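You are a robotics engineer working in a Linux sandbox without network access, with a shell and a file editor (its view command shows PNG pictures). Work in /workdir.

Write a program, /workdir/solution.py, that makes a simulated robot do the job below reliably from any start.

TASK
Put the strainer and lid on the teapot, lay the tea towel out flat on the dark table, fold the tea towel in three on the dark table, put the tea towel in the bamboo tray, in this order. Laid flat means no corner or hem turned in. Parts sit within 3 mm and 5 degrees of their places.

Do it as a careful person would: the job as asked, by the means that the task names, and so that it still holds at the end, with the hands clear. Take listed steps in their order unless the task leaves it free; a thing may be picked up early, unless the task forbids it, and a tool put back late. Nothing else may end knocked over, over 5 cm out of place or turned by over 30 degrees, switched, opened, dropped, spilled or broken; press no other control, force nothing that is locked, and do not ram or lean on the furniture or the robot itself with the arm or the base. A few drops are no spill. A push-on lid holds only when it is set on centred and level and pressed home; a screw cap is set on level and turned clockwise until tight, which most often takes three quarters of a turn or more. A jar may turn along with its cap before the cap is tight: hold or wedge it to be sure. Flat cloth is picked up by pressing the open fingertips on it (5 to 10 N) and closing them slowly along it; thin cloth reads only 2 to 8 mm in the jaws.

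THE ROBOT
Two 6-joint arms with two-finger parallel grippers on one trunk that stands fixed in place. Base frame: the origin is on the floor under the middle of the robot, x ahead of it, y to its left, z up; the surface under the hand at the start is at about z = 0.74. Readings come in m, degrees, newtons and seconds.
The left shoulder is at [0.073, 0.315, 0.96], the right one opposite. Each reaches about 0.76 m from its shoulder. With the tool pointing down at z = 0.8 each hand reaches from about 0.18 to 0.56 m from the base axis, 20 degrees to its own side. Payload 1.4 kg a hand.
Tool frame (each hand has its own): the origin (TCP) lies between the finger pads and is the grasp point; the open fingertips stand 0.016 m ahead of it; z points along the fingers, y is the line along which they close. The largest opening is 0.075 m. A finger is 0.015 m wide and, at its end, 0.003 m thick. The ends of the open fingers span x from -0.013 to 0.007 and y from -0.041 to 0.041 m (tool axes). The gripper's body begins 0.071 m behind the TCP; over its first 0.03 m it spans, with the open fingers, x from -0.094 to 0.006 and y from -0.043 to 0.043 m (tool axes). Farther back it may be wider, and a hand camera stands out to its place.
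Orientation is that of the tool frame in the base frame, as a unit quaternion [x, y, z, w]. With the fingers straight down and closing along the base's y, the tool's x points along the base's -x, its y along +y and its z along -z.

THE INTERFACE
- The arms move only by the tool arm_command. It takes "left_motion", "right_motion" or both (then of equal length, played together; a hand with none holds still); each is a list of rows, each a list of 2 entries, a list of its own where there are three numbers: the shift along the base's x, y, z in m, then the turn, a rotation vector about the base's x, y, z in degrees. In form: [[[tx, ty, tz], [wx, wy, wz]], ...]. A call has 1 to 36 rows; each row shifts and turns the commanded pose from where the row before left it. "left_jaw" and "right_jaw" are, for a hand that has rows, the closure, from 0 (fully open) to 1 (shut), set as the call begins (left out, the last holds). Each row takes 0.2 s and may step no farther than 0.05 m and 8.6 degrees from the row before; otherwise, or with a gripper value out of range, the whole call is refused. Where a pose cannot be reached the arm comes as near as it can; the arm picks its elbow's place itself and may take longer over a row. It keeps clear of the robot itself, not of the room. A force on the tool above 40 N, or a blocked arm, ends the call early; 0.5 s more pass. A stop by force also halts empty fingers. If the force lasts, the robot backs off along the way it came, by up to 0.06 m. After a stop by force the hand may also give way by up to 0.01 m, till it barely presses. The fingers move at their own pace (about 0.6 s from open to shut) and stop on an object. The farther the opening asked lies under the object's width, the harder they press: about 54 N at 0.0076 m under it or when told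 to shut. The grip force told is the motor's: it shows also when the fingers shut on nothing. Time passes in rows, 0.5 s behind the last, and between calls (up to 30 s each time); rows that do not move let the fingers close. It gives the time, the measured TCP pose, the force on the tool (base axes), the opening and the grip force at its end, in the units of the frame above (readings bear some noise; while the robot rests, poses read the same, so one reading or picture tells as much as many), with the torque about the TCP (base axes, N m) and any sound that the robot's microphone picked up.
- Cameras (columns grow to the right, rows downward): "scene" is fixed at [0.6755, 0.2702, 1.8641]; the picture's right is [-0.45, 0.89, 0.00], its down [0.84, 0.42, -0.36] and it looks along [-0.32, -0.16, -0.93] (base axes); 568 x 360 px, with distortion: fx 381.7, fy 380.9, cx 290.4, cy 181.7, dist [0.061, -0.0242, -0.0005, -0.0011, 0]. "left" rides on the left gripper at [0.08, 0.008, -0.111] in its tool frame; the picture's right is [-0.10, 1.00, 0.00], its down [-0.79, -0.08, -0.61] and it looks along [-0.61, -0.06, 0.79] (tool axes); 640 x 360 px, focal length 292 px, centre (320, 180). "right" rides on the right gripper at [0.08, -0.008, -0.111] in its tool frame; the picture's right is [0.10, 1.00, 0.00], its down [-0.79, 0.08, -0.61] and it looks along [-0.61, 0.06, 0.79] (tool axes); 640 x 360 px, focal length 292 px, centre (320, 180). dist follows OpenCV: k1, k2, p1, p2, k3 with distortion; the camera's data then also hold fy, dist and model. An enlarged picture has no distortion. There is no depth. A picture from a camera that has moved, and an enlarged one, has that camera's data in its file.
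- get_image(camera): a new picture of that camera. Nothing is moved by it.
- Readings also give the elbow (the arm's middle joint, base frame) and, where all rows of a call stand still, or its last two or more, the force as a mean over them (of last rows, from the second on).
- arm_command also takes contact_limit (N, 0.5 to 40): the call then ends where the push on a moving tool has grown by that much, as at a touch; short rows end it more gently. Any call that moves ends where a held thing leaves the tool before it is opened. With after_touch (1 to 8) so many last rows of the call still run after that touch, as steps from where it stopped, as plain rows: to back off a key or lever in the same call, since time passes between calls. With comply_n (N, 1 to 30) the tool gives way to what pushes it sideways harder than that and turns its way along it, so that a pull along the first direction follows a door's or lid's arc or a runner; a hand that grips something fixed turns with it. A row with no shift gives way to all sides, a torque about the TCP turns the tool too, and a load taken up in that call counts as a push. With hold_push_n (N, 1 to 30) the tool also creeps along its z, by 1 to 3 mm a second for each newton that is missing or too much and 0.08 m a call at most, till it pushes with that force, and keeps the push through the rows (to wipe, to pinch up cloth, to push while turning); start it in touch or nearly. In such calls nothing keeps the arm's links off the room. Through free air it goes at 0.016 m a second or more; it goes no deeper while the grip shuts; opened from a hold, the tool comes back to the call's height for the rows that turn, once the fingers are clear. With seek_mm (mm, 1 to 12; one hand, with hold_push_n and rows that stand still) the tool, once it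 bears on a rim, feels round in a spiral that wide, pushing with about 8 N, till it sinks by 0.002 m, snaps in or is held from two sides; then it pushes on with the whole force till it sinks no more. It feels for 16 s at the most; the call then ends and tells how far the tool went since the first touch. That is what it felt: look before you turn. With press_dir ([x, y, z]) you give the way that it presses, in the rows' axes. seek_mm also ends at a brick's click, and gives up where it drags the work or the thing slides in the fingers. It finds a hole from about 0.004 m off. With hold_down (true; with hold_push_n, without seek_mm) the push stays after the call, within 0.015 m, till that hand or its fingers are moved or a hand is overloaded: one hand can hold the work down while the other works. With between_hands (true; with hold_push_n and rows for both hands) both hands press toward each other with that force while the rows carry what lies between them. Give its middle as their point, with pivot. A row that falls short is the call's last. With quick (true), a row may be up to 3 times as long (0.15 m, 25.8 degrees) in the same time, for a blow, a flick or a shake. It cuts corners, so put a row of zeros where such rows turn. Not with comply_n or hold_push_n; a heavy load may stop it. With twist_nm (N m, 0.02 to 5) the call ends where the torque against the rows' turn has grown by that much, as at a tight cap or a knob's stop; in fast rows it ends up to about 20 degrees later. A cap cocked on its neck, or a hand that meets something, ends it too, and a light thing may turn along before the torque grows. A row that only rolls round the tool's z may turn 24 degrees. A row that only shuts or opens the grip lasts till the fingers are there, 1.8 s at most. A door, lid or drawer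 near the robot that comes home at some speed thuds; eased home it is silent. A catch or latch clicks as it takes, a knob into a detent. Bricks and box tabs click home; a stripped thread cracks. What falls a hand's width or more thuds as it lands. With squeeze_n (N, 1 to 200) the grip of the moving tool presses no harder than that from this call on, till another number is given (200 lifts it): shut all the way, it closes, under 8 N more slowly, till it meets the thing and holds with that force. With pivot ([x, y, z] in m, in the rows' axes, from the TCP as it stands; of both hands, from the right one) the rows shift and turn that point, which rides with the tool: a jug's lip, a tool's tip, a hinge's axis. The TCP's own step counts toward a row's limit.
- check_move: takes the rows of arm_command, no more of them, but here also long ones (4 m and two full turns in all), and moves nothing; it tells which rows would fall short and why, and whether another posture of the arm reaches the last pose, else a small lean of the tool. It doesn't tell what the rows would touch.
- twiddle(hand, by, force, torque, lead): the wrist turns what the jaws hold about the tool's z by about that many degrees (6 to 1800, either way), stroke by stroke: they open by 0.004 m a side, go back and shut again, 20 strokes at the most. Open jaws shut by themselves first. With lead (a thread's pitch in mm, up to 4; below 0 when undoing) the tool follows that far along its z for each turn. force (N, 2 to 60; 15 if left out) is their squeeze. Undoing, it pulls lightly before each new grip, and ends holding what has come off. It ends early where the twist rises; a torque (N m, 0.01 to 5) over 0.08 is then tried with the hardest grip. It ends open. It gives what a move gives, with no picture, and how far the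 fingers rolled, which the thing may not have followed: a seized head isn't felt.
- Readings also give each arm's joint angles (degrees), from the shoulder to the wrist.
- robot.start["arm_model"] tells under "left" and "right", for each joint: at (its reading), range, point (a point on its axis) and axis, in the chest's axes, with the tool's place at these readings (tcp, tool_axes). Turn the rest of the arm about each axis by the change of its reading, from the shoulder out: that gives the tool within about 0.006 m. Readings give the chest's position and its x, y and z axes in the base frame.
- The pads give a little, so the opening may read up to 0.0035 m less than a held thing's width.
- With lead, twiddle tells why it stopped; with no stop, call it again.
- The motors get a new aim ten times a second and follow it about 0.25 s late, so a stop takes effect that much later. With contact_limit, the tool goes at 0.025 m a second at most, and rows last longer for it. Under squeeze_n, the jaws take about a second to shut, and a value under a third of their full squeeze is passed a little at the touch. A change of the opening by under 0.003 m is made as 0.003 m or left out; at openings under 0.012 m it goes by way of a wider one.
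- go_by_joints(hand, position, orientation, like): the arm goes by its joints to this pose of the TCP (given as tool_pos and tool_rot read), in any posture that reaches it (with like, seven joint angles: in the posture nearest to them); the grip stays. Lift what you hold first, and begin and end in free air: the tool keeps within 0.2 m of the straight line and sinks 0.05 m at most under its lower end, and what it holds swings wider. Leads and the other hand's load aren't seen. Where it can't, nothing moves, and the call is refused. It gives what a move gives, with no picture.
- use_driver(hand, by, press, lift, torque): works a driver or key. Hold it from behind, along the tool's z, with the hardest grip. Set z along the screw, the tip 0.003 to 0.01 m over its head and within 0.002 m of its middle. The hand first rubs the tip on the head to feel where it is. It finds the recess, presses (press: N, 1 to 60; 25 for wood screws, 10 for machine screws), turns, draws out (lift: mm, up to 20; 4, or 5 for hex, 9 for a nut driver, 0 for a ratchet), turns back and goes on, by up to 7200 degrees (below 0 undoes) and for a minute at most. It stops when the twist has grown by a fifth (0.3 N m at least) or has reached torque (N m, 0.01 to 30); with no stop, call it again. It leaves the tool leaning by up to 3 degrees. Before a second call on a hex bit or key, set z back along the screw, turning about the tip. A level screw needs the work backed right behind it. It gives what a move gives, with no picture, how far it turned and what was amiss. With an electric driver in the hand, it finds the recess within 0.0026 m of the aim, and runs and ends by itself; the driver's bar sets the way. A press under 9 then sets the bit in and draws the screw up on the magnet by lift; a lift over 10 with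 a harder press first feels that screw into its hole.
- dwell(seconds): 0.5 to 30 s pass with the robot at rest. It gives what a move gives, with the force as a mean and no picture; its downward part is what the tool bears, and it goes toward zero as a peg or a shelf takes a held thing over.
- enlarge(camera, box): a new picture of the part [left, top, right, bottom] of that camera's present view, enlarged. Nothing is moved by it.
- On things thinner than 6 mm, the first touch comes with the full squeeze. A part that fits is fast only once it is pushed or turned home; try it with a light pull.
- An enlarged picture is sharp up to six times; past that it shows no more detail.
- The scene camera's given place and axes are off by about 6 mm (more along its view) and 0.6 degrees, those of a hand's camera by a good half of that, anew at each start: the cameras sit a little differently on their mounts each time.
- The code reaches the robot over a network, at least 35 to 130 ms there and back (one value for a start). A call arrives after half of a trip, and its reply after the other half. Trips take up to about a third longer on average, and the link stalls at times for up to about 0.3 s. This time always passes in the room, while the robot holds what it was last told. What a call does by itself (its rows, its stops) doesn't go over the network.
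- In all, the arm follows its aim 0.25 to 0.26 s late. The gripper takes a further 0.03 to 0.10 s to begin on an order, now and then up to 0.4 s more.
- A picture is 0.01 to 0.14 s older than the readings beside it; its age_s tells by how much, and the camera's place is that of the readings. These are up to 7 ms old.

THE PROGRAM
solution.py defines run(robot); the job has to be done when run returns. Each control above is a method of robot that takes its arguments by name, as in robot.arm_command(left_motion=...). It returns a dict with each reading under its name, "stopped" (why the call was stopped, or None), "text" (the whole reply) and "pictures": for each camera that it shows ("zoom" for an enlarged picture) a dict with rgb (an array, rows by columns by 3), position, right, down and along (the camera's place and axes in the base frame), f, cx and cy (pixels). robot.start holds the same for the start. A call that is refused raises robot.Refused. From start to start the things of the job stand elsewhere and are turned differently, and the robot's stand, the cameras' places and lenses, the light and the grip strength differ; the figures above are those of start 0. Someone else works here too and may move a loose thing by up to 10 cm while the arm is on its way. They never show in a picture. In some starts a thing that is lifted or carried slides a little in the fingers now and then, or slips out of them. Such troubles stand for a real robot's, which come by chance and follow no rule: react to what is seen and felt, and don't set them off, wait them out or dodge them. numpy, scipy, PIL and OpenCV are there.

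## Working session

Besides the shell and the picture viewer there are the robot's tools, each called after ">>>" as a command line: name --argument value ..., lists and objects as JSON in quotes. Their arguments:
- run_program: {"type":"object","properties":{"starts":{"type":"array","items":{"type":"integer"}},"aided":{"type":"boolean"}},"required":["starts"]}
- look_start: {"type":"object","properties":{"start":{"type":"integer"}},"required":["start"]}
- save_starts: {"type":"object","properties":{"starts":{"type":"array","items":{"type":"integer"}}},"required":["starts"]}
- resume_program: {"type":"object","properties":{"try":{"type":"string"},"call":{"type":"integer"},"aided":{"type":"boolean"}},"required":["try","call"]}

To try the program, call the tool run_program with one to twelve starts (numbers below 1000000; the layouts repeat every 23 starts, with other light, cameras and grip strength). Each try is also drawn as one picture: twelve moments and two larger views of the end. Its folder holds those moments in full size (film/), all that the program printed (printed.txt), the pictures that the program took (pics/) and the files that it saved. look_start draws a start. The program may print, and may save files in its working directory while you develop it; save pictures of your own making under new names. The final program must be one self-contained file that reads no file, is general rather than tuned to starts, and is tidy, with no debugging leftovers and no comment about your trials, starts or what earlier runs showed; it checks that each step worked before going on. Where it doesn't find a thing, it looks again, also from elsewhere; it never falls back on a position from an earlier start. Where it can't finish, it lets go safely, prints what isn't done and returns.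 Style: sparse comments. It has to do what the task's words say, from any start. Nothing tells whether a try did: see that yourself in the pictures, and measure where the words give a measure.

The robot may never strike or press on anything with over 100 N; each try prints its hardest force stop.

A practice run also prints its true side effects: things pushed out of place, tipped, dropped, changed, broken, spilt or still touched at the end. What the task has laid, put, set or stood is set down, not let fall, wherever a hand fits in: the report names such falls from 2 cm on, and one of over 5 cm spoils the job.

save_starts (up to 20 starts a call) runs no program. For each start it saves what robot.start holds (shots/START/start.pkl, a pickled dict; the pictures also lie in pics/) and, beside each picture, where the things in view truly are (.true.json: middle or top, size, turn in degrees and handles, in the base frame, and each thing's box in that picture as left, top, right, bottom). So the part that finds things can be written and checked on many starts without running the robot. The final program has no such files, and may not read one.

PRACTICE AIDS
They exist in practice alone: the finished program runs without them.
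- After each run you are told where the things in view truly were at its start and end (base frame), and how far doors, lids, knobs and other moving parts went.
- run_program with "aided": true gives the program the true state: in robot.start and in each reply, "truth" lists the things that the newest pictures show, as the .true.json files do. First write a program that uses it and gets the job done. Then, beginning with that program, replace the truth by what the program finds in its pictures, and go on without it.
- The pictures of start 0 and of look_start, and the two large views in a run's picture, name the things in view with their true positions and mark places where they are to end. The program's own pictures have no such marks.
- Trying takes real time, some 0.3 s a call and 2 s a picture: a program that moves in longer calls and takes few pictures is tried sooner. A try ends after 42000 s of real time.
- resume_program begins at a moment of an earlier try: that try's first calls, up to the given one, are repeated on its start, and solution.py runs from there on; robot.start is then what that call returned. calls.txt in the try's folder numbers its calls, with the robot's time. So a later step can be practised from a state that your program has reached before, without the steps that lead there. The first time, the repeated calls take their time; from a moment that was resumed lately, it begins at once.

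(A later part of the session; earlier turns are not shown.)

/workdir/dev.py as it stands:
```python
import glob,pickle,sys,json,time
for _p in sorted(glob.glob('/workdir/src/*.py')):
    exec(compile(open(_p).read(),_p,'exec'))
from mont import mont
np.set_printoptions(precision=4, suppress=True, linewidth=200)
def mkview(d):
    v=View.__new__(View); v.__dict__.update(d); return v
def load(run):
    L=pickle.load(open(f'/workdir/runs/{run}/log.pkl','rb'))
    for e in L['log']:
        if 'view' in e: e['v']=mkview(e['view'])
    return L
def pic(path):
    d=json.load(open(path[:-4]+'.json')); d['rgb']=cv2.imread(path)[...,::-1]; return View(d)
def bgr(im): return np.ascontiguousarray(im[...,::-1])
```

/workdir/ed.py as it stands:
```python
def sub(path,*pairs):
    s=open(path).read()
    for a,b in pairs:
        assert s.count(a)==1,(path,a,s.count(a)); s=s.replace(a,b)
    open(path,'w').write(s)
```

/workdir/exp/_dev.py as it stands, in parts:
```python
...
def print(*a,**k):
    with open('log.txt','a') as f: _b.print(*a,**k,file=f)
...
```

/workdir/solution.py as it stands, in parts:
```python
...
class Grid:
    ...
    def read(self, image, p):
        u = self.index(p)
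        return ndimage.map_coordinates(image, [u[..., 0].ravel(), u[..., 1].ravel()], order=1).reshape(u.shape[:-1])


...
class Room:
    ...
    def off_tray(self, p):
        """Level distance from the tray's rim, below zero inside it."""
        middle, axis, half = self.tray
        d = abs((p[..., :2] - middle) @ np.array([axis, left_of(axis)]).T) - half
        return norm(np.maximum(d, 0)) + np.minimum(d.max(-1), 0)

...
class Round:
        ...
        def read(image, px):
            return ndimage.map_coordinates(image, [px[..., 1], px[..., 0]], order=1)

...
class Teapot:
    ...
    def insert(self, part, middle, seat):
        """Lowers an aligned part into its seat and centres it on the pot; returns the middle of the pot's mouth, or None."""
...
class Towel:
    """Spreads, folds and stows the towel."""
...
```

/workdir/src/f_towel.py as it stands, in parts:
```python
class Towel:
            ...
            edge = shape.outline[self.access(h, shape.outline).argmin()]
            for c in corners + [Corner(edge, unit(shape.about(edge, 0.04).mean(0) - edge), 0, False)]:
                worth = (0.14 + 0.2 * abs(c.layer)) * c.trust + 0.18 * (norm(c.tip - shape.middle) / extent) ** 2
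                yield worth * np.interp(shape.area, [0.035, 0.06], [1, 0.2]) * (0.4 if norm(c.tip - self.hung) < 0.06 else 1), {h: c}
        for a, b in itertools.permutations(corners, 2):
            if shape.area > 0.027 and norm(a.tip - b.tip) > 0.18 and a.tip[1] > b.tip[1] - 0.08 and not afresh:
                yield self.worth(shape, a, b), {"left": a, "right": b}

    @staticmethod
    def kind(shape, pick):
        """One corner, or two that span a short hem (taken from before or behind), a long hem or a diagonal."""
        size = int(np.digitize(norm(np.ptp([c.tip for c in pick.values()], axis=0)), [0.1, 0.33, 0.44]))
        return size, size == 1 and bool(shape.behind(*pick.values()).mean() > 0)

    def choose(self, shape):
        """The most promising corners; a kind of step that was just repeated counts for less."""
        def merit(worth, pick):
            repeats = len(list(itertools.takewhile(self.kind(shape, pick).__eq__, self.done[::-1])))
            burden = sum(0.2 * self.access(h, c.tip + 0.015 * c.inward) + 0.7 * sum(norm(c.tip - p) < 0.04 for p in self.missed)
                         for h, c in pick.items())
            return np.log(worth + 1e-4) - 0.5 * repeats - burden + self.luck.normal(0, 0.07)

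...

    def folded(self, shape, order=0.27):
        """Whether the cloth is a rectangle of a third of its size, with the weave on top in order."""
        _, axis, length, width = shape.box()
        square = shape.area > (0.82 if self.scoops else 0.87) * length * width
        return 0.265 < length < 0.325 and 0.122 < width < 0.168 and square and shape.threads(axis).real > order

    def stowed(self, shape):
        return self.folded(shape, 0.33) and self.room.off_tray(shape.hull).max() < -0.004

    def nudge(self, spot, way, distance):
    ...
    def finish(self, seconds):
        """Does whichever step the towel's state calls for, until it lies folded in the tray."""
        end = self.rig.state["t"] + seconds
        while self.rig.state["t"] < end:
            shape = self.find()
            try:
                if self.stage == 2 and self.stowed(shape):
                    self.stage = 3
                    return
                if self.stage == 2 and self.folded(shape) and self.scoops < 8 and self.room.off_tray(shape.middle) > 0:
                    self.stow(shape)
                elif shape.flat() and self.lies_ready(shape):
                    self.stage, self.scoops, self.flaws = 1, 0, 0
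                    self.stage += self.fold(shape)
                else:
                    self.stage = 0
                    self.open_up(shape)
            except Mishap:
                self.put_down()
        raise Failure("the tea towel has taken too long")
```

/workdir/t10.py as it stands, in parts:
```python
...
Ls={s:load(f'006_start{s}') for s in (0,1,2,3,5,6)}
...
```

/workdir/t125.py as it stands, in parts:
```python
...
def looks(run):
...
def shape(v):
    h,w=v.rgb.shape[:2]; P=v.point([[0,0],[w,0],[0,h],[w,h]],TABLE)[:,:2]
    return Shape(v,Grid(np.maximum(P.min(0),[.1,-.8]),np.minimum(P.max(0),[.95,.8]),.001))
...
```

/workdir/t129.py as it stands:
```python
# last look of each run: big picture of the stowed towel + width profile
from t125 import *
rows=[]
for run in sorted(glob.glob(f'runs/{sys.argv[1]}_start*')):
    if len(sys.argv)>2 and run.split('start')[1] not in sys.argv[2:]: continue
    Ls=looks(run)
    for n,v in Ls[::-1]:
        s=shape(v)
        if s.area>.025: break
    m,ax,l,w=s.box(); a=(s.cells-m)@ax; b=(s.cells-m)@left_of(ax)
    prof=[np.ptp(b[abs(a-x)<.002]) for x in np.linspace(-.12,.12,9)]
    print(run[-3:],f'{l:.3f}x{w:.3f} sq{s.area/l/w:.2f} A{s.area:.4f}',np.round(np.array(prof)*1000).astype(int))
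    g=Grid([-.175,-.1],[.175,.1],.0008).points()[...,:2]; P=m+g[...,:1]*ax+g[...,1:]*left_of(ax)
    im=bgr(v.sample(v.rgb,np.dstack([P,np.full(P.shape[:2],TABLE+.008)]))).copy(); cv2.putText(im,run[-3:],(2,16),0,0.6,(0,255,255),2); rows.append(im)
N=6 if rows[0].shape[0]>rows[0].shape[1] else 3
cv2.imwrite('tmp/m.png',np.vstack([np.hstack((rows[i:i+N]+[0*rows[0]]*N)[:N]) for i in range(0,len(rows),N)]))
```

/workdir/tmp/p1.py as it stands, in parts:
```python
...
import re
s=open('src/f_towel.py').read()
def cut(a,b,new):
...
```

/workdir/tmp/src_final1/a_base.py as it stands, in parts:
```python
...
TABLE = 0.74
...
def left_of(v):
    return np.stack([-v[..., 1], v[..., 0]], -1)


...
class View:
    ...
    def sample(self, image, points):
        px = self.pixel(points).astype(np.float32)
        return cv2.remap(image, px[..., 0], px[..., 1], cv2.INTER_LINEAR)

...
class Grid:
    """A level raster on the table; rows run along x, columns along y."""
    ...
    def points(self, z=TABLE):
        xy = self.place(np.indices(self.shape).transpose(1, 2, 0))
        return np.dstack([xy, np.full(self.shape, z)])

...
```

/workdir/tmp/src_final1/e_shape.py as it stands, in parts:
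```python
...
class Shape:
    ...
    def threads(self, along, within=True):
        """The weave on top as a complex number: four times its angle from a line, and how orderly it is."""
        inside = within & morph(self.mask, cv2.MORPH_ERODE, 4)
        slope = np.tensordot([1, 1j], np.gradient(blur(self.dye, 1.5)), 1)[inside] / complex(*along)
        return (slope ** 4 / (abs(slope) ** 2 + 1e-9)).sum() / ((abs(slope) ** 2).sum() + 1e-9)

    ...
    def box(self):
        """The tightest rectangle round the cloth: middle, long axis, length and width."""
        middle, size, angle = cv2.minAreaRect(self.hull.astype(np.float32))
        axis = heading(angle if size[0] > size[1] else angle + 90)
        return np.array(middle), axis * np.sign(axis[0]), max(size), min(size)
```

View /workdir/tmp/m.png

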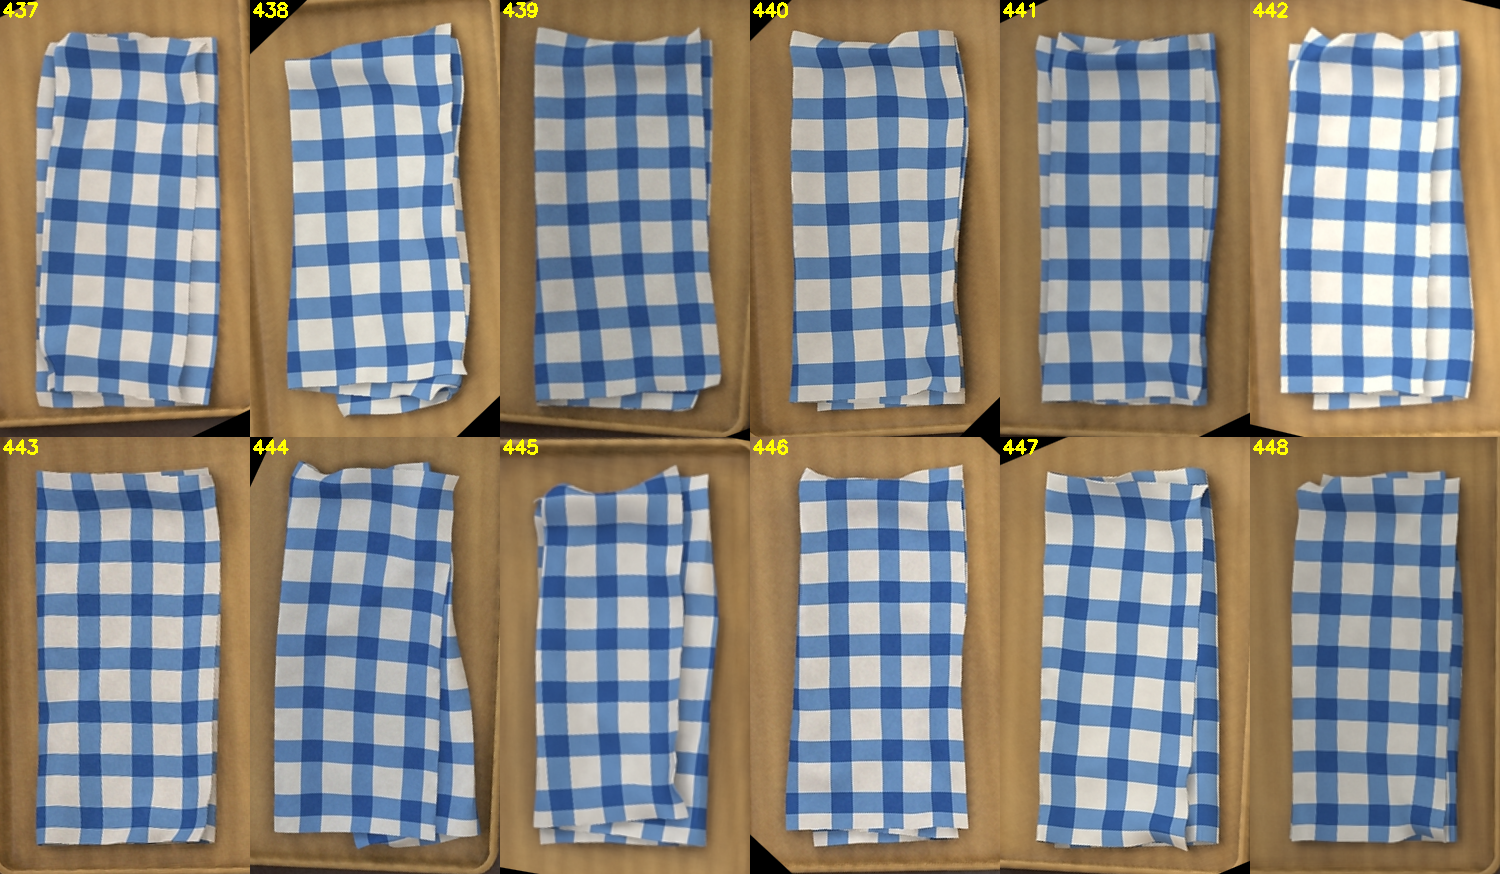

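```bash
cd /workdir; ls runs/070_start425 runs/085_start435 | head -60; ls runs/070_start425/pics | tail -5; cat exp/e31.py 2>/dev/null | head -60; ls exp
```

```text
runs/070_start425:
calls.txt
film
film.png
log.pkl
log.txt
moves.txt
pics
printed.txt
solution.py

runs/085_start435:
calls.txt
film
film.png
log.pkl
log.txt
moves.txt
pics
printed.txt
solution.py
240_scene.png
241_scene.json
241_scene.png
242_zoom.json
242_zoom.png
limit(2400); go_on(260)
for _n in ('lay_end','lay_peaks','scoop','nudge'): _trace(Towel,_n)
_lp=Towel.lay_peaks
def _klp(T,span,top): print('    TOP',top); return _lp(T,span,top)
Towel.lay_peaks=_klp
_wid=widened
def widened(v,o,s):
    w=_wid(v,o,s); keep(_RIG[0],'peek',o); e=_last(); e['cut']=e['view']; e['view']=dict(w.__dict__); print('    PEEK'); return w
_stow=Towel.stow
def _kstow(T,shape):
    rig=T.rig; j,c=rig.jaws,rig.call
    def jaws(cl,**k):
        r=j(cl,**k)
        if cl.get('right')==1: T.grips={'right':None}; T.snap('pinched')
        return r
    def call(name,**a):
        r=c(name,**a)
        if name=='dwell': T.snap('hung')
        return r
    rig.jaws,rig.call=jaws,call
    try: return _stow(T,shape)
    finally: del rig.jaws,rig.call
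Towel.stow=_kstow
run=guarded(_run)
_dev.py
_res.py
_scoop.py
_stow.py
e1.py
e10.py
e11.py
e12.py
e13.py
e14.py
e15.py
e16.py
e17.py
e18.py
e19.py
e2.py
e20.py
e21.py
e22.py
e23.py
e24.py
e25.py
e26.py
e27.py
e28.py
e29.py
e3.py
e30.py
e31.py
e32.py
e33.py
e4.py
e5.py
e6.py
e7.py
e8.py
e9.py
```

```bash
cd /workdir; cat > t130.py <<'E'
# all looks with a strip-like towel on the tray, in runs 066..087
from t125 import *
rows=[]
runs=[r for r in sorted(glob.glob('runs/0[678]*_start*')) if int(r[5:8])>=66 and os.path.exists(r+'/pics')]
for run in runs:
    try: Ls=looks(run)
    except Exception as e: print(run,'x',e); continue
    if not Ls: continue
    for n,v in Ls[::-1][:2]:
        s=shape(v)
        if s.area>.025: break
    if not .03<s.area<.06: continue
    m,ax,l,w=s.box(); a=(s.cells-m)@ax; b=(s.cells-m)@left_of(ax)
    if l>.36: continue
    prof=[np.ptp(b[abs(a-x)<.002]) for x in np.linspace(-.12,.12,9)]
    t=run[5:8]+'.'+run[-3:]
    print(t,f'{l:.3f}x{w:.3f} sq{s.area/l/w:.2f} A{s.area:.4f} th{s.threads(ax).real:.2f}',np.round(np.array(prof)*1000).astype(int))
    if t.startswith('087'): continue
    g=Grid([-.175,-.1],[.175,.1],.0011).points()[...,:2]; P=m+g[...,:1]*ax+g[...,1:]*left_of(ax)
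    im=bgr(v.sample(v.rgb,np.dstack([P,np.full(P.shape[:2],TABLE+.008)]))).copy(); cv2.putText(im,t,(2,16),0,0.6,(0,255,255),2); rows.append(im)
N=9
cv2.imwrite('tmp/m.png',np.vstack([np.hstack((rows[i:i+N]+[0*rows[0]]*N)[:N]) for i in range(0,len(rows),N)]))
E
python3 t130.py 2>&1 | cut -c1-130
```

```text
runs/066_start397 x [Errno 2] No such file or directory: 'runs/066_start397/pics/000_scene.json'
runs/067_start397 x [Errno 2] No such file or directory: 'runs/067_start397/pics/000_scene.json'
runs/068_start397 x [Errno 2] No such file or directory: 'runs/068_start397/pics/000_scene.json'
runs/069_start397 x [Errno 2] No such file or directory: 'runs/069_start397/pics/000_scene.json'
070.415 0.298x0.153 sq0.94 A0.0426 th0.42 [146 150 149 149 146 144 143 143 143]
070.417 0.302x0.143 sq0.92 A0.0396 th0.43 [132 141 140 140 139 138 138 136 137]
070.420 0.298x0.151 sq0.93 A0.0419 th0.43 [139 147 148 149 150 150 148 149 147]
070.421 0.301x0.146 sq0.96 A0.0424 th0.48 [143 145 143 144 145 143 143 142 139]
070.425 0.317x0.140 sq0.88 A0.0388 th0.42 [115 127 128 127 130 130 130 131 133]
070.426 0.298x0.148 sq0.88 A0.0387 th0.40 [133 133 132 133 135 138 140 142 145]
070.429 0.299x0.150 sq0.97 A0.0434 th0.47 [146 149 148 147 148 146 146 146 144]
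070.431 0.303x0.150 sq0.94 A0.0427 th0.49 [134 135 139 143 145 147 148 149 149]
070.434 0.316x0.149 sq0.87 A0.0412 th0.41 [135 145 147 146 143 137 133 132 131]
070.435 0.304x0.145 sq0.92 A0.0402 th0.43 [143 143 138 134 133 130 139 142 143]
070.436 0.304x0.150 sq0.93 A0.0423 th0.41 [130 138 143 146 147 148 145 146 147]
runs/072_start418 x [Errno 2] No such file or directory: 'runs/072_start418/pics/000_scene.json'
runs/073_start418 x [Errno 2] No such file or directory: 'runs/073_start418/pics/000_scene.json'
runs/074_start435 x [Errno 2] No such file or directory: 'runs/074_start435/pics/000_scene.json'
runs/075_start435 x [Errno 2] No such file or directory: 'runs/075_start435/pics/000_scene.json'
runs/076_start435 x [Errno 2] No such file or directory: 'runs/076_start435/pics/000_scene.json'
runs/077_start435 x [Errno 2] No such file or directory: 'runs/077_start435/pics/000_scene.json'
runs/078_start435 x [Errno 2] No such file or directory: 'runs/078_start435/pics/000_scene.json'
runs/079_start435 x [Errno 2] No such file or directory: 'runs/079_start435/pics/000_scene.json'
runs/080_start435 x [Errno 2] No such file or directory: 'runs/080_start435/pics/000_scene.json'
runs/081_start435 x [Errno 2] No such file or directory: 'runs/081_start435/pics/000_scene.json'
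runs/082_start435 x [Errno 2] No such file or directory: 'runs/082_start435/pics/000_scene.json'
runs/083_start435 x [Errno 2] No such file or directory: 'runs/083_start435/pics/000_scene.json'
runs/084_start435 x [Errno 2] No such file or directory: 'runs/084_start435/pics/000_scene.json'
runs/085_start435 x [Errno 2] No such file or directory: 'runs/085_start435/pics/000_scene.json'
runs/086_start435 x [Errno 2] No such file or directory: 'runs/086_start435/pics/000_scene.json'
087.437 0.302x0.149 sq0.96 A0.0431 th0.41 [142 145 145 147 147 147 146 146 142]
087.438 0.314x0.147 sq0.88 A0.0404 th0.44 [142 139 133 131 137 141 144 144 143]
087.439 0.307x0.151 sq0.91 A0.0423 th0.43 [142 143 142 141 140 139 141 146 151]
087.440 0.306x0.144 sq0.91 A0.0402 th0.46 [135 140 140 137 134 131 127 132 135]
087.441 0.300x0.149 sq0.92 A0.0412 th0.41 [144 147 146 143 140 136 134 133 132]
087.442 0.306x0.156 sq0.91 A0.0434 th0.42 [138 137 140 143 147 152 152 155 154]
087.443 0.302x0.149 sq0.96 A0.0431 th0.44 [144 147 148 146 146 142 140 142 144]
087.444 0.311x0.166 sq0.85 A0.0439 th0.46 [133 134 137 138 148 156 158 160 162]
087.445 0.304x0.148 sq0.90 A0.0406 th0.43 [139 139 141 145 143 141 138 137 138]
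087.446 0.305x0.146 sq0.90 A0.0402 th0.46 [132 134 134 134 133 133 138 142 146]
087.447 0.306x0.146 sq0.94 A0.0420 th0.42 [134 136 138 139 142 142 142 145 144]
087.448 0.299x0.138 sq0.95 A0.0392 th0.42 [129 130 134 137 137 135 134 130 131]
```

View /workdir/tmp/m.png

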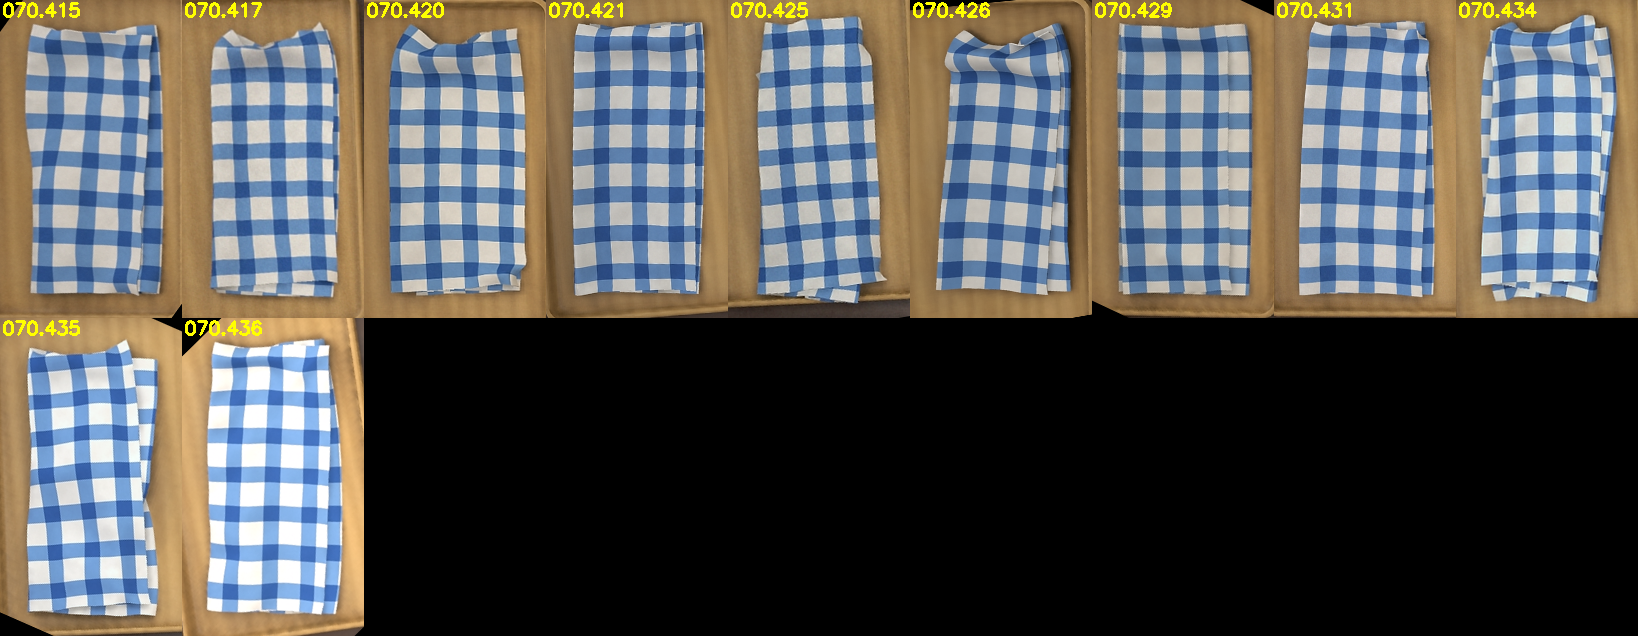

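```bash
cd /workdir; cat > tmp/edit.py <<'E'
import sys; sys.path.insert(0,'/workdir')
from ed import sub
sub('src/f_towel.py',
('''    def folded(self, shape, order=0.27):
        """Whether the cloth is a rectangle of a third of its size, with the weave on top in order."""
        _, axis, length, width = shape.box()
        square = shape.area > (0.82 if self.scoops else 0.87) * length * width
''','''    @staticmethod
    def folded(shape, fill, order=0.27):
        """Whether the cloth fills a rectangle of a third of its size, with the weave on top in order."""
        _, axis, length, width = shape.box()
        square = shape.area > fill * length * width
'''),
('''    def stowed(self, shape):
        return self.folded(shape, 0.33) and self.room.off_tray(shape.hull).max() < -0.004
''','''    def stowed(self, shape, fussy):
        """Whether the folded towel lies inside the tray; a lower layer that has slid out spoils its outline."""
        return self.folded(shape, 0.888 if fussy else 0.86, 0.33) and self.room.off_tray(shape.hull).max() < -0.004
'''),
('''                if self.stage == 2 and self.stowed(shape):
                    self.stage = 3
                    return
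                if self.stage == 2 and self.folded(shape) and self.scoops < 8 and self.room.off_tray(shape.middle) > 0:
''','''                if self.stage == 2 and self.stowed(shape, self.rig.state["t"] < end - seconds / 2):
                    self.stage = 3
                    return
                beside_tray = self.room.off_tray(shape.middle) > 0
                if self.stage == 2 and beside_tray and self.scoops < 8 and self.folded(shape, 0.82 if self.scoops else 0.87):
'''))
E
python3 tmp/edit.py; grep -n "folded(\|stowed(" src/*.py; python3 build.py; diff <(cat tmp/src_final1/*.py) <(cat src/*.py); python3 -m pyflakes solution.py 2>&1 | head; python3 -c "import ast;ast.parse(open('solution.py').read())"; wc -l solution.py; sed -i 's/sq{s.area\/l\/w:.2f}/sq{s.area\/l\/w:.3f}/' t130.py; python3 t130.py 2>&1 | grep -v Errno | cut -c1-30 | sort -k3 | head -10
```

```text
src/f_towel.py:446:    def folded(shape, fill, order=0.27):
src/f_towel.py:452:    def stowed(self, shape, fussy):
src/f_towel.py:454:        return self.folded(shape, 0.888 if fussy else 0.86, 0.33) and self.room.off_tray(shape.hull).max() < -0.004
src/f_towel.py:540:                if self.stage == 2 and self.stowed(shape, self.rig.state["t"] < end - seconds / 2):
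src/f_towel.py:544:                if self.stage == 2 and beside_tray and self.scoops < 8 and self.folded(shape, 0.82 if self.scoops else 0.87):
1928,1929c1928,1930
<     def folded(self, shape, order=0.27):
<         """Whether the cloth is a rectangle of a third of its size, with the weave on top in order."""
---
>     @staticmethod
>     def folded(shape, fill, order=0.27):
>         """Whether the cloth fills a rectangle of a third of its size, with the weave on top in order."""
1931c1932
<         square = shape.area > (0.82 if self.scoops else 0.87) * length * width
---
>         square = shape.area > fill * length * width
1934,1935c1935,1937
<     def stowed(self, shape):
<         return self.folded(shape, 0.33) and self.room.off_tray(shape.hull).max() < -0.004
---
>     def stowed(self, shape, fussy):
>         """Whether the folded towel lies inside the tray; a lower layer that has slid out spoils its outline."""
>         return self.folded(shape, 0.888 if fussy else 0.86, 0.33) and self.room.off_tray(shape.hull).max() < -0.004
2021c2023
<                 if self.stage == 2 and self.stowed(shape):
---
>                 if self.stage == 2 and self.stowed(shape, self.rig.state["t"] < end - seconds / 2):
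2024c2026,2027
<                 if self.stage == 2 and self.folded(shape) and self.scoops < 8 and self.room.off_tray(shape.middle) > 0:
---
>                 beside_tray = self.room.off_tray(shape.middle) > 0
>                 if self.stage == 2 and beside_tray and self.scoops < 8 and self.folded(shape, 0.82 if self.scoops else 0.87):
python3.13: No module named pyflakes
2068 solution.py
087.444 0.311x0.166 sq0.851 A0
070.434 0.316x0.149 sq0.873 A0
070.426 0.298x0.148 sq0.875 A0
087.438 0.314x0.147 sq0.875 A0
070.425 0.317x0.140 sq0.877 A0
087.445 0.304x0.148 sq0.902 A0
087.446 0.305x0.146 sq0.902 A0
087.442 0.306x0.156 sq0.909 A0
087.440 0.306x0.144 sq0.910 A0
087.439 0.307x0.151 sq0.914 A0
```

```bash
cd /workdir; cat > t131.py <<'E'
from t125 import *
import importlib.util
sp=importlib.util.spec_from_file_location('sol','solution.py'); sol=importlib.util.module_from_spec(sp); sp.loader.exec_module(sol)
class R:
    def off_tray(s,p): return -np.ones(len(np.atleast_2d(p)))
T=sol.Towel(None,R(),None)
for n in (438,439,444):
    v=looks(f'runs/087_start{n}')[-1][1]; s=shape(v); print(n,T.stowed(s,True),T.stowed(s,False),T.folded(s,.82))
E
python3 t131.py; rm -rf tmp/src_final2; cp -r src tmp/src_final2
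```

```text
Traceback (most recent call last):
  File "/workdir/t131.py", line 8, in <module>
    v=looks(f'runs/087_start{n}')[-1][1]; s=shape(v); print(n,T.stowed(s,True),T.stowed(s,False),T.folded(s,.82))
                                                              ~~~~~~~~^^^^^^^^
  File "/workdir/solution.py", line 1937, in stowed
    return self.folded(shape, 0.888 if fussy else 0.86, 0.33) and self.room.off_tray(shape.hull).max() < -0.004
           ~~~~~~~~~~~^^^^^^^^^^^^^^^^^^^^^^^^^^^^^^^^^^^^^^^
  File "/workdir/solution.py", line 1931, in folded
    _, axis, length, width = shape.box()
                             ~~~~~~~~~^^
  File "/workdir/src/e_shape.py", line 183, in box
    middle, size, angle = cv2.minAreaRect(self.hull.astype(np.float32))
                                          ^^^^^^^^^
AttributeError: 'Shape' object has no attribute 'hull'
```

```bash
cd /workdir; sed -i "s|v=looks(f'runs/087_start{n}')\[-1\]\[1\]; s=shape(v);|s=next(x for x in (shape(v) for _,v in looks(f'runs/087_start{n}')[::-1]) if x.area>.025);|" t131.py; python3 t131.py
```

```text
438 False True True
439 True True True
444 False False True
```

>>> run_program --starts '[449,450,451,452,453,454,455,456,457,458,459,460]' --aided false

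```text
start 449: the program ran to its end; ended at 322 s after 197 calls; force stops 0; side effects: none; picture: runs/088_start449/film.png
truly, at the start (base frame, m): teapot middle [0.49, 0.407, 0.778], turned 12.0 degrees; tea strainer middle [0.342, 0.326, 0.77], turned -11.0 degrees; teapot lid middle [0.372, 0.233, 0.757], turned -165.0 degrees; tea towel middle [0.615, 0.039, 0.761], its own corners [[0.574, 0.143, 0.741], [0.556, 0.051, 0.741], [0.708, -0.053, 0.743], [0.584, -0.029, 0.764]], 19% lying open; dark table top [0.585, 0.05, 0.74], turned -90.0 degrees; towel tray top [0.51, -0.31, 0.746], turned -90.0 degrees; bamboo tray middle [0.51, -0.31, 0.751], turned -90.0 degrees
truly, at the end (base frame, m): teapot middle [0.49, 0.407, 0.778], turned 12.0 degrees; tea strainer middle [0.489, 0.406, 0.796], turned -1.0 degrees; teapot lid middle [0.49, 0.407, 0.836], turned -170.0 degrees; tea towel middle [0.495, -0.309, 0.751], its own corners [[0.35, -0.24, 0.751], [0.639, -0.233, 0.753], [0.638, -0.38, 0.749], [0.39, -0.365, 0.747]], 32% lying open; dark table top [0.585, 0.05, 0.74], turned -90.0 degrees; towel tray top [0.51, -0.31, 0.746], turned -90.0 degrees; bamboo tray middle [0.51, -0.31, 0.751], turned -90.0 degrees
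Done: the teapot is closed and the folded tea towel lies in the tray.

start 450: the program ran to its end; ended at 4126 s after 2135 calls; force stops 3, the hardest at 40 N; side effects: none; picture: runs/088_start450/film.png
truly, at the start (base frame, m): teapot middle [0.596, 0.303, 0.778], turned 60.0 degrees; tea strainer middle [0.336, 0.488, 0.77], turned -88.0 degrees; teapot lid middle [0.402, 0.309, 0.757], turned -52.0 degrees; tea towel middle [0.55, -0.004, 0.762], its own corners [[0.488, 0.102, 0.741], [0.487, 0.009, 0.741], [0.645, -0.101, 0.741], [0.515, -0.05, 0.754]], 19% lying open; dark table top [0.535, 0.05, 0.74], turned -90.0 degrees; towel tray top [0.46, -0.31, 0.746], turned -90.0 degrees; bamboo tray middle [0.46, -0.31, 0.751], turned -90.0 degrees
truly, at the end (base frame, m): teapot middle [0.322, 0.319, 0.778], turned 77.0 degrees; teapot lid middle [0.321, 0.319, 0.836], turned -49.0 degrees; tea towel middle [0.435, -0.197, 0.752], its own corners [[0.304, -0.03, 0.749], [0.487, -0.001, 0.741], [0.574, -0.329, 0.749], [0.41, -0.385, 0.749]], 66% lying open; dark table top [0.535, 0.05, 0.74], turned -90.0 degrees; towel tray top [0.459, -0.298, 0.746], turned -91.0 degrees; bamboo tray middle [0.459, -0.298, 0.751], turned -91.0 degrees
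Stopped: the tea towel has taken too long. Not done: lay the tea towel out flat; fold the tea towel in three; put the tea towel in the tray

start 451: the program ran to its end; ended at 203 s after 91 calls; force stops 0; side effects: tea strainer on the floor; picture: runs/088_start451/film.png
truly, at the start (base frame, m): teapot middle [0.555, 0.221, 0.778], turned -72.0 degrees; tea strainer middle [0.245, 0.259, 0.77], turned -109.0 degrees; teapot lid middle [0.337, 0.242, 0.757], turned -179.0 degrees; tea towel middle [0.46, -0.1, 0.762], its own corners [[0.409, 0.012, 0.741], [0.386, -0.069, 0.741], [0.541, -0.212, 0.741], [0.446, -0.167, 0.754]], 19% lying open; dark table top [0.535, -0.05, 0.74], turned -90.0 degrees; towel tray top [0.46, -0.41, 0.746], turned -90.0 degrees
truly, at the end (base frame, m): teapot middle [0.555, 0.221, 0.778], turned -72.0 degrees; tea strainer middle [0.287, 0.514, 0.027], turned -83.0 degrees; teapot lid middle [0.337, 0.242, 0.757], turned -179.0 degrees; tea towel middle [0.46, -0.1, 0.762], its own corners [[0.409, 0.012, 0.741], [0.386, -0.069, 0.741], [0.541, -0.212, 0.741], [0.446, -0.167, 0.754]], 19% lying open; dark table top [0.535, -0.05, 0.74], turned -90.0 degrees; towel tray top [0.46, -0.41, 0.746], turned -90.0 degrees; bamboo tray middle [0.46, -0.41, 0.751], turned -90.0 degrees
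Stopped: the strainer could not be seated. Not done: put the strainer on the teapot; put the lid on the teapot; lay the tea towel out flat; fold the tea towel in three; put the tea towel in the tray

start 452: the program ran to its end; ended at 463 s after 313 calls; force stops 0; side effects: none; picture: runs/088_start452/film.png
truly, at the start (base frame, m): teapot middle [0.602, 0.08, 0.778], turned -109.0 degrees; tea strainer middle [0.311, 0.132, 0.77], turned 75.0 degrees; teapot lid middle [0.32, 0.002, 0.757], turned -153.0 degrees; tea towel middle [0.434, -0.233, 0.76], its own corners [[0.439, -0.114, 0.741], [0.392, -0.198, 0.741], [0.461, -0.378, 0.741], [0.444, -0.258, 0.781]], 18% lying open; dark table top [0.535, -0.15, 0.74], turned -90.0 degrees; towel tray top [0.46, -0.51, 0.746], turned -90.0 degrees; bamboo tray middle [0.46, -0.51, 0.751], turned -90.0 degrees
truly, at the end (base frame, m): teapot middle [0.602, 0.08, 0.778], turned -108.0 degrees; tea strainer middle [0.601, 0.079, 0.796], turned -146.0 degrees; teapot lid middle [0.602, 0.079, 0.836], turned -109.0 degrees; tea towel middle [0.46, -0.51, 0.751], its own corners [[0.621, -0.562, 0.755], [0.324, -0.584, 0.747], [0.317, -0.442, 0.771], [0.607, -0.46, 0.751]], 34% lying open; dark table top [0.535, -0.15, 0.74], turned -90.0 degrees; towel tray top [0.459, -0.511, 0.746], turned -90.0 degrees; bamboo tray middle [0.459, -0.511, 0.751], turned -90.0 degrees
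Done: the teapot is closed and the folded tea towel lies in the tray.

start 453: the program ran to its end; ended at 751 s after 410 calls; force stops 0; side effects: none; picture: runs/088_start453/film.png
truly, at the start (base frame, m): teapot middle [0.521, 0.321, 0.778], turned -149.0 degrees; tea strainer middle [0.285, 0.182, 0.77], turned -2.0 degrees; teapot lid middle [0.343, 0.086, 0.757], turned -29.0 degrees; tea towel middle [0.404, -0.073, 0.762], its own corners [[0.353, 0.042, 0.741], [0.337, -0.05, 0.741], [0.463, -0.18, 0.741], [0.375, -0.102, 0.78]], 19% lying open; dark table top [0.485, -0.05, 0.74], turned -90.0 degrees; towel tray top [0.41, -0.41, 0.746], turned -90.0 degrees; bamboo tray middle [0.41, -0.41, 0.751], turned -90.0 degrees
truly, at the end (base frame, m): teapot middle [0.521, 0.321, 0.778], turned -149.0 degrees; tea strainer middle [0.52, 0.32, 0.796], turned 28.0 degrees; teapot lid middle [0.52, 0.321, 0.836], turned 11.0 degrees; tea towel middle [0.399, -0.413, 0.751], its own corners [[0.53, -0.333, 0.755], [0.277, -0.361, 0.754], [0.277, -0.468, 0.747], [0.547, -0.486, 0.747]], 33% lying open; dark table top [0.485, -0.05, 0.74], turned -90.0 degrees; towel tray top [0.41, -0.409, 0.746], turned -90.0 degrees; bamboo tray middle [0.41, -0.409, 0.751], turned -90.0 degrees
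Done: the teapot is closed and the folded tea towel lies in the tray.

start 454: the program ran to its end; ended at 227 s after 146 calls; force stops 0; side effects: none; picture: runs/088_start454/film.png
truly, at the start (base frame, m): teapot middle [0.545, 0.22, 0.778], turned -47.0 degrees; tea strainer middle [0.376, 0.296, 0.77], turned 120.0 degrees; teapot lid middle [0.362, 0.073, 0.757], turned -111.0 degrees; tea towel middle [0.465, -0.115, 0.76], its own corners [[0.465, -0.004, 0.741], [0.42, -0.078, 0.741], [0.516, -0.252, 0.741], [0.501, -0.137, 0.785]], 18% lying open; dark table top [0.585, -0.1, 0.74], turned -90.0 degrees; towel tray top [0.51, -0.46, 0.746], turned -90.0 degrees; bamboo tray middle [0.51, -0.46, 0.751], turned -90.0 degrees
truly, at the end (base frame, m): teapot middle [0.545, 0.22, 0.778], turned -47.0 degrees; tea strainer middle [0.545, 0.22, 0.796], turned 110.0 degrees; teapot lid middle [0.546, 0.22, 0.836], turned -81.0 degrees; tea towel middle [0.512, -0.454, 0.754], its own corners [[0.647, -0.462, 0.748], [0.377, -0.524, 0.757], [0.373, -0.4, 0.771], [0.654, -0.41, 0.768]], 32% lying open; dark table top [0.585, -0.1, 0.74], turned -90.0 degrees; towel tray top [0.51, -0.46, 0.746], turned -90.0 degrees; bamboo tray middle [0.51, -0.46, 0.751], turned -90.0 degrees
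Done: the teapot is closed and the folded tea towel lies in the tray.

start 455: the program ran to its end; ended at 1001 s after 528 calls; force stops 1, the hardest at 40 N; side effects: none; picture: runs/088_start455/film.png
truly, at the start (base frame, m): teapot middle [0.59, 0.46, 0.778], turned 143.0 degrees; tea strainer middle [0.411, 0.424, 0.77], turned -8.0 degrees; teapot lid middle [0.417, 0.225, 0.757], turned 65.0 degrees; tea towel middle [0.469, -0.008, 0.762], its own corners [[0.453, 0.109, 0.741], [0.42, 0.019, 0.741], [0.521, -0.131, 0.741], [0.453, -0.066, 0.775]], 18% lying open; dark table top [0.585, 0.05, 0.74], turned -90.0 degrees; towel tray top [0.51, -0.31, 0.746], turned -90.0 degrees; bamboo tray middle [0.51, -0.31, 0.751], turned -90.0 degrees
truly, at the end (base frame, m): teapot middle [0.59, 0.46, 0.778], turned 143.0 degrees; tea strainer middle [0.59, 0.461, 0.796], turned -12.0 degrees; teapot lid middle [0.591, 0.461, 0.836], turned 96.0 degrees; tea towel middle [0.523, -0.311, 0.752], its own corners [[0.67, -0.362, 0.747], [0.377, -0.357, 0.747], [0.383, -0.24, 0.767], [0.671, -0.256, 0.766]], 34% lying open; dark table top [0.585, 0.05, 0.74], turned -90.0 degrees; towel tray top [0.517, -0.308, 0.746], turned -89.0 degrees
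Done: the teapot is closed and the folded tea towel lies in the tray.

start 456: the program ran to its end; ended at 464 s after 281 calls; force stops 0; side effects: none; picture: runs/088_start456/film.png
truly, at the start (base frame, m): teapot middle [0.418, 0.429, 0.778], turned 109.0 degrees; tea strainer middle [0.273, 0.386, 0.77], turned -90.0 degrees; teapot lid middle [0.207, 0.267, 0.757], turned -14.0 degrees; tea towel middle [0.484, 0.036, 0.76], its own corners [[0.416, 0.13, 0.741], [0.422, 0.039, 0.741], [0.595, -0.034, 0.741], [0.469, -0.028, 0.758]], 18% lying open; dark table top [0.485, 0.0, 0.74], turned -90.0 degrees; towel tray top [0.41, -0.36, 0.746], turned -90.0 degrees; bamboo tray middle [0.41, -0.36, 0.751], turned -90.0 degrees
truly, at the end (base frame, m): teapot middle [0.418, 0.429, 0.778], turned 109.0 degrees; tea strainer middle [0.418, 0.429, 0.796], turned -85.0 degrees; teapot lid middle [0.419, 0.429, 0.836], turned 27.0 degrees; tea towel middle [0.415, -0.361, 0.751], its own corners [[0.272, -0.292, 0.772], [0.557, -0.303, 0.762], [0.564, -0.413, 0.749], [0.28, -0.414, 0.747]], 34% lying open; dark table top [0.485, 0.0, 0.74], turned -90.0 degrees; towel tray top [0.409, -0.361, 0.746], turned -90.0 degrees; bamboo tray middle [0.409, -0.361, 0.751], turned -90.0 degrees
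Done: the teapot is closed and the folded tea towel lies in the tray.

start 457: the program ran to its end; ended at 298 s after 189 calls; force stops 0; side effects: none; picture: runs/088_start457/film.png
truly, at the start (base frame, m): teapot middle [0.388, 0.026, 0.778], turned 160.0 degrees; tea strainer middle [0.521, 0.212, 0.77], turned -148.0 degrees; teapot lid middle [0.302, 0.284, 0.757], turned -72.0 degrees; tea towel middle [0.383, -0.236, 0.763], its own corners [[0.35, -0.123, 0.741], [0.316, -0.198, 0.741], [0.47, -0.331, 0.741], [0.35, -0.278, 0.768]], 18% lying open; dark table top [0.485, -0.15, 0.74], turned -90.0 degrees; towel tray top [0.41, -0.51, 0.746], turned -90.0 degrees; bamboo tray middle [0.41, -0.51, 0.751], turned -90.0 degrees
truly, at the end (base frame, m): teapot middle [0.388, 0.026, 0.778], turned 160.0 degrees; tea strainer middle [0.387, 0.025, 0.796], turned -172.0 degrees; teapot lid middle [0.386, 0.026, 0.836], turned -132.0 degrees; tea towel middle [0.425, -0.509, 0.751], its own corners [[0.576, -0.572, 0.748], [0.279, -0.577, 0.747], [0.288, -0.441, 0.765], [0.576, -0.476, 0.761]], 35% lying open; dark table top [0.485, -0.15, 0.74], turned -90.0 degrees; towel tray top [0.411, -0.51, 0.746], turned -90.0 degrees; bamboo tray middle [0.411, -0.51, 0.751], turned -90.0 degrees
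Done: the teapot is closed and the folded tea towel lies in the tray.

start 458: the program ran to its end; ended at 311 s after 211 calls; force stops 0; side effects: none; picture: runs/088_start458/film.png
truly, at the start (base frame, m): teapot middle [0.468, 0.095, 0.778], turned -16.0 degrees; tea strainer middle [0.414, 0.454, 0.77], turned 95.0 degrees; teapot lid middle [0.401, 0.255, 0.757], turned 0.0 degrees; tea towel middle [0.509, -0.153, 0.761], its own corners [[0.428, -0.064, 0.741], [0.457, -0.166, 0.741], [0.625, -0.223, 0.741], [0.499, -0.21, 0.789]], 21% lying open; dark table top [0.585, -0.1, 0.74], turned -90.0 degrees; towel tray top [0.51, -0.46, 0.746], turned -90.0 degrees
truly, at the end (base frame, m): teapot middle [0.468, 0.095, 0.778], turned -16.0 degrees; tea strainer middle [0.469, 0.095, 0.796], turned 46.0 degrees; teapot lid middle [0.469, 0.095, 0.836], turned -20.0 degrees; tea towel middle [0.51, -0.454, 0.75], its own corners [[0.648, -0.385, 0.755], [0.359, -0.421, 0.748], [0.376, -0.513, 0.749], [0.664, -0.499, 0.747]], 35% lying open; dark table top [0.585, -0.1, 0.74], turned -90.0 degrees; towel tray top [0.51, -0.46, 0.746], turned -90.0 degrees; bamboo tray middle [0.51, -0.46, 0.751], turned -90.0 degrees
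Done: the teapot is closed and the folded tea towel lies in the tray.

start 459: the program ran to its end; ended at 306 s after 192 calls; force stops 0; side effects: none; picture: runs/088_start459/film.png
truly, at the start (base frame, m): teapot middle [0.569, 0.305, 0.778], turned -54.0 degrees; tea strainer middle [0.362, 0.346, 0.77], turned -140.0 degrees; teapot lid middle [0.373, 0.251, 0.757], turned -64.0 degrees; tea towel middle [0.517, -0.042, 0.76], its own corners [[0.442, 0.056, 0.741], [0.454, -0.038, 0.741], [0.624, -0.133, 0.741], [0.526, -0.094, 0.771]], 19% lying open; dark table top [0.585, -0.05, 0.74], turned -90.0 degrees; towel tray top [0.51, -0.41, 0.746], turned -90.0 degrees; bamboo tray middle [0.51, -0.41, 0.751], turned -90.0 degrees
truly, at the end (base frame, m): teapot middle [0.569, 0.305, 0.778], turned -54.0 degrees; tea strainer middle [0.57, 0.303, 0.796], turned -150.0 degrees; teapot lid middle [0.569, 0.304, 0.836], turned -55.0 degrees; tea towel middle [0.507, -0.408, 0.751], its own corners [[0.65, -0.337, 0.749], [0.363, -0.338, 0.747], [0.417, -0.469, 0.747], [0.655, -0.469, 0.747]], 34% lying open; dark table top [0.585, -0.05, 0.74], turned -90.0 degrees; towel tray top [0.509, -0.41, 0.746], turned -90.0 degrees; bamboo tray middle [0.509, -0.41, 0.751], turned -90.0 degrees
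Done: the teapot is closed and the folded tea towel lies in the tray.

start 460: the program ran to its end; ended at 1043 s after 590 calls; force stops 2, the hardest at 40 N; side effects: none; picture: runs/088_start460/film.png
truly, at the start (base frame, m): teapot middle [0.397, 0.52, 0.778], turned 62.0 degrees; tea strainer middle [0.283, 0.29, 0.77], turned -4.0 degrees; teapot lid middle [0.353, 0.19, 0.757], turned -62.0 degrees; tea towel middle [0.385, -0.03, 0.76], its own corners [[0.403, 0.072, 0.741], [0.347, 0.009, 0.741], [0.399, -0.177, 0.741], [0.389, -0.053, 0.796]], 18% lying open; dark table top [0.485, 0.05, 0.74], turned -90.0 degrees; towel tray top [0.41, -0.31, 0.746], turned -90.0 degrees; bamboo tray middle [0.41, -0.31, 0.751], turned -90.0 degrees
truly, at the end (base frame, m): teapot middle [0.397, 0.52, 0.778], turned 62.0 degrees; tea strainer middle [0.397, 0.52, 0.796], turned 31.0 degrees; teapot lid middle [0.398, 0.521, 0.836], turned -8.0 degrees; tea towel middle [0.411, -0.296, 0.751], its own corners [[0.269, -0.231, 0.762], [0.554, -0.239, 0.756], [0.57, -0.341, 0.749], [0.276, -0.355, 0.747]], 34% lying open; dark table top [0.485, 0.05, 0.74], turned -90.0 degrees; towel tray top [0.41, -0.302, 0.746], turned -91.0 degrees; bamboo tray middle [0.41, -0.302, 0.751], turned -91.0 degrees
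Done: the teapot is closed and the folded tea towel lies in the tray.
```

```bash
cd /workdir; cat runs/088_start451/calls.txt | cut -c1-220 | head -95
```

```text
1 2.6 s arm_command
2 2.7 s get_image
3 3.5 s enlarge
4 3.7 s enlarge
5 4.2 s enlarge
6 4.4 s enlarge
7 4.7 s enlarge
8 4.9 s enlarge
9 7.0 s arm_command
10 7.1 s get_image
11 7.2 s get_image
12 8.4 s arm_command
13 8.4 s get_image
14 8.5 s get_image
15 9.9 s arm_command
16 10.0 s get_image
17 10.1 s get_image
18 21.6 s arm_command
19 24.4 s arm_command
20 24.5 s get_image
21 25.4 s enlarge
22 27.1 s arm_command
23 27.2 s enlarge
24 28.4 s arm_command
25 28.4 s enlarge
26 30.8 s arm_command
27 33.5 s arm_command
28 37.6 s arm_command
29 37.6 s get_image
30 38.4 s enlarge
31 40.0 s enlarge
32 41.3 s enlarge
33 42.6 s enlarge
34 43.9 s enlarge
35 55.6 s get_image
36 56.4 s enlarge
37 57.9 s enlarge
38 59.2 s enlarge
39 60.8 s enlarge
40 62.1 s enlarge
41 75.2 s arm_command
42 75.2 s get_image
43 75.9 s enlarge
44 77.3 s enlarge
45 78.8 s enlarge
46 80.0 s enlarge
47 81.4 s enlarge
48 92.6 s get_image
49 93.2 s enlarge
50 94.7 s enlarge
51 96.0 s enlarge
52 97.3 s enlarge
53 98.5 s enlarge
54 112.3 s arm_command
55 112.3 s get_image
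56 113.0 s enlarge
57 114.5 s enlarge
58 115.9 s get_image
59 116.5 s enlarge
60 118.0 s enlarge
61 121.6 s arm_command
62 121.7 s get_image
63 122.3 s enlarge
64 123.8 s enlarge
65 125.1 s enlarge
66 126.5 s enlarge
67 127.9 s enlarge
68 139.1 s get_image
69 139.7 s enlarge
70 141.1 s enlarge
71 142.4 s enlarge
72 143.8 s enlarge
73 145.1 s enlarge
74 160.3 s arm_command
75 163.9 s arm_command
76 164.0 s get_image
77 164.6 s enlarge
78 166.0 s enlarge
79 167.4 s enlarge
80 168.7 s enlarge
81 170.1 s enlarge
82 181.3 s get_image
83 182.0 s enlarge
84 183.3 s enlarge
85 184.7 s enlarge
86 186.0 s enlarge
87 187.3 s enlarge
88 201.2 s arm_command
89 201.2 s get_image
90 201.9 s enlarge
91 203.3 s enlarge
```

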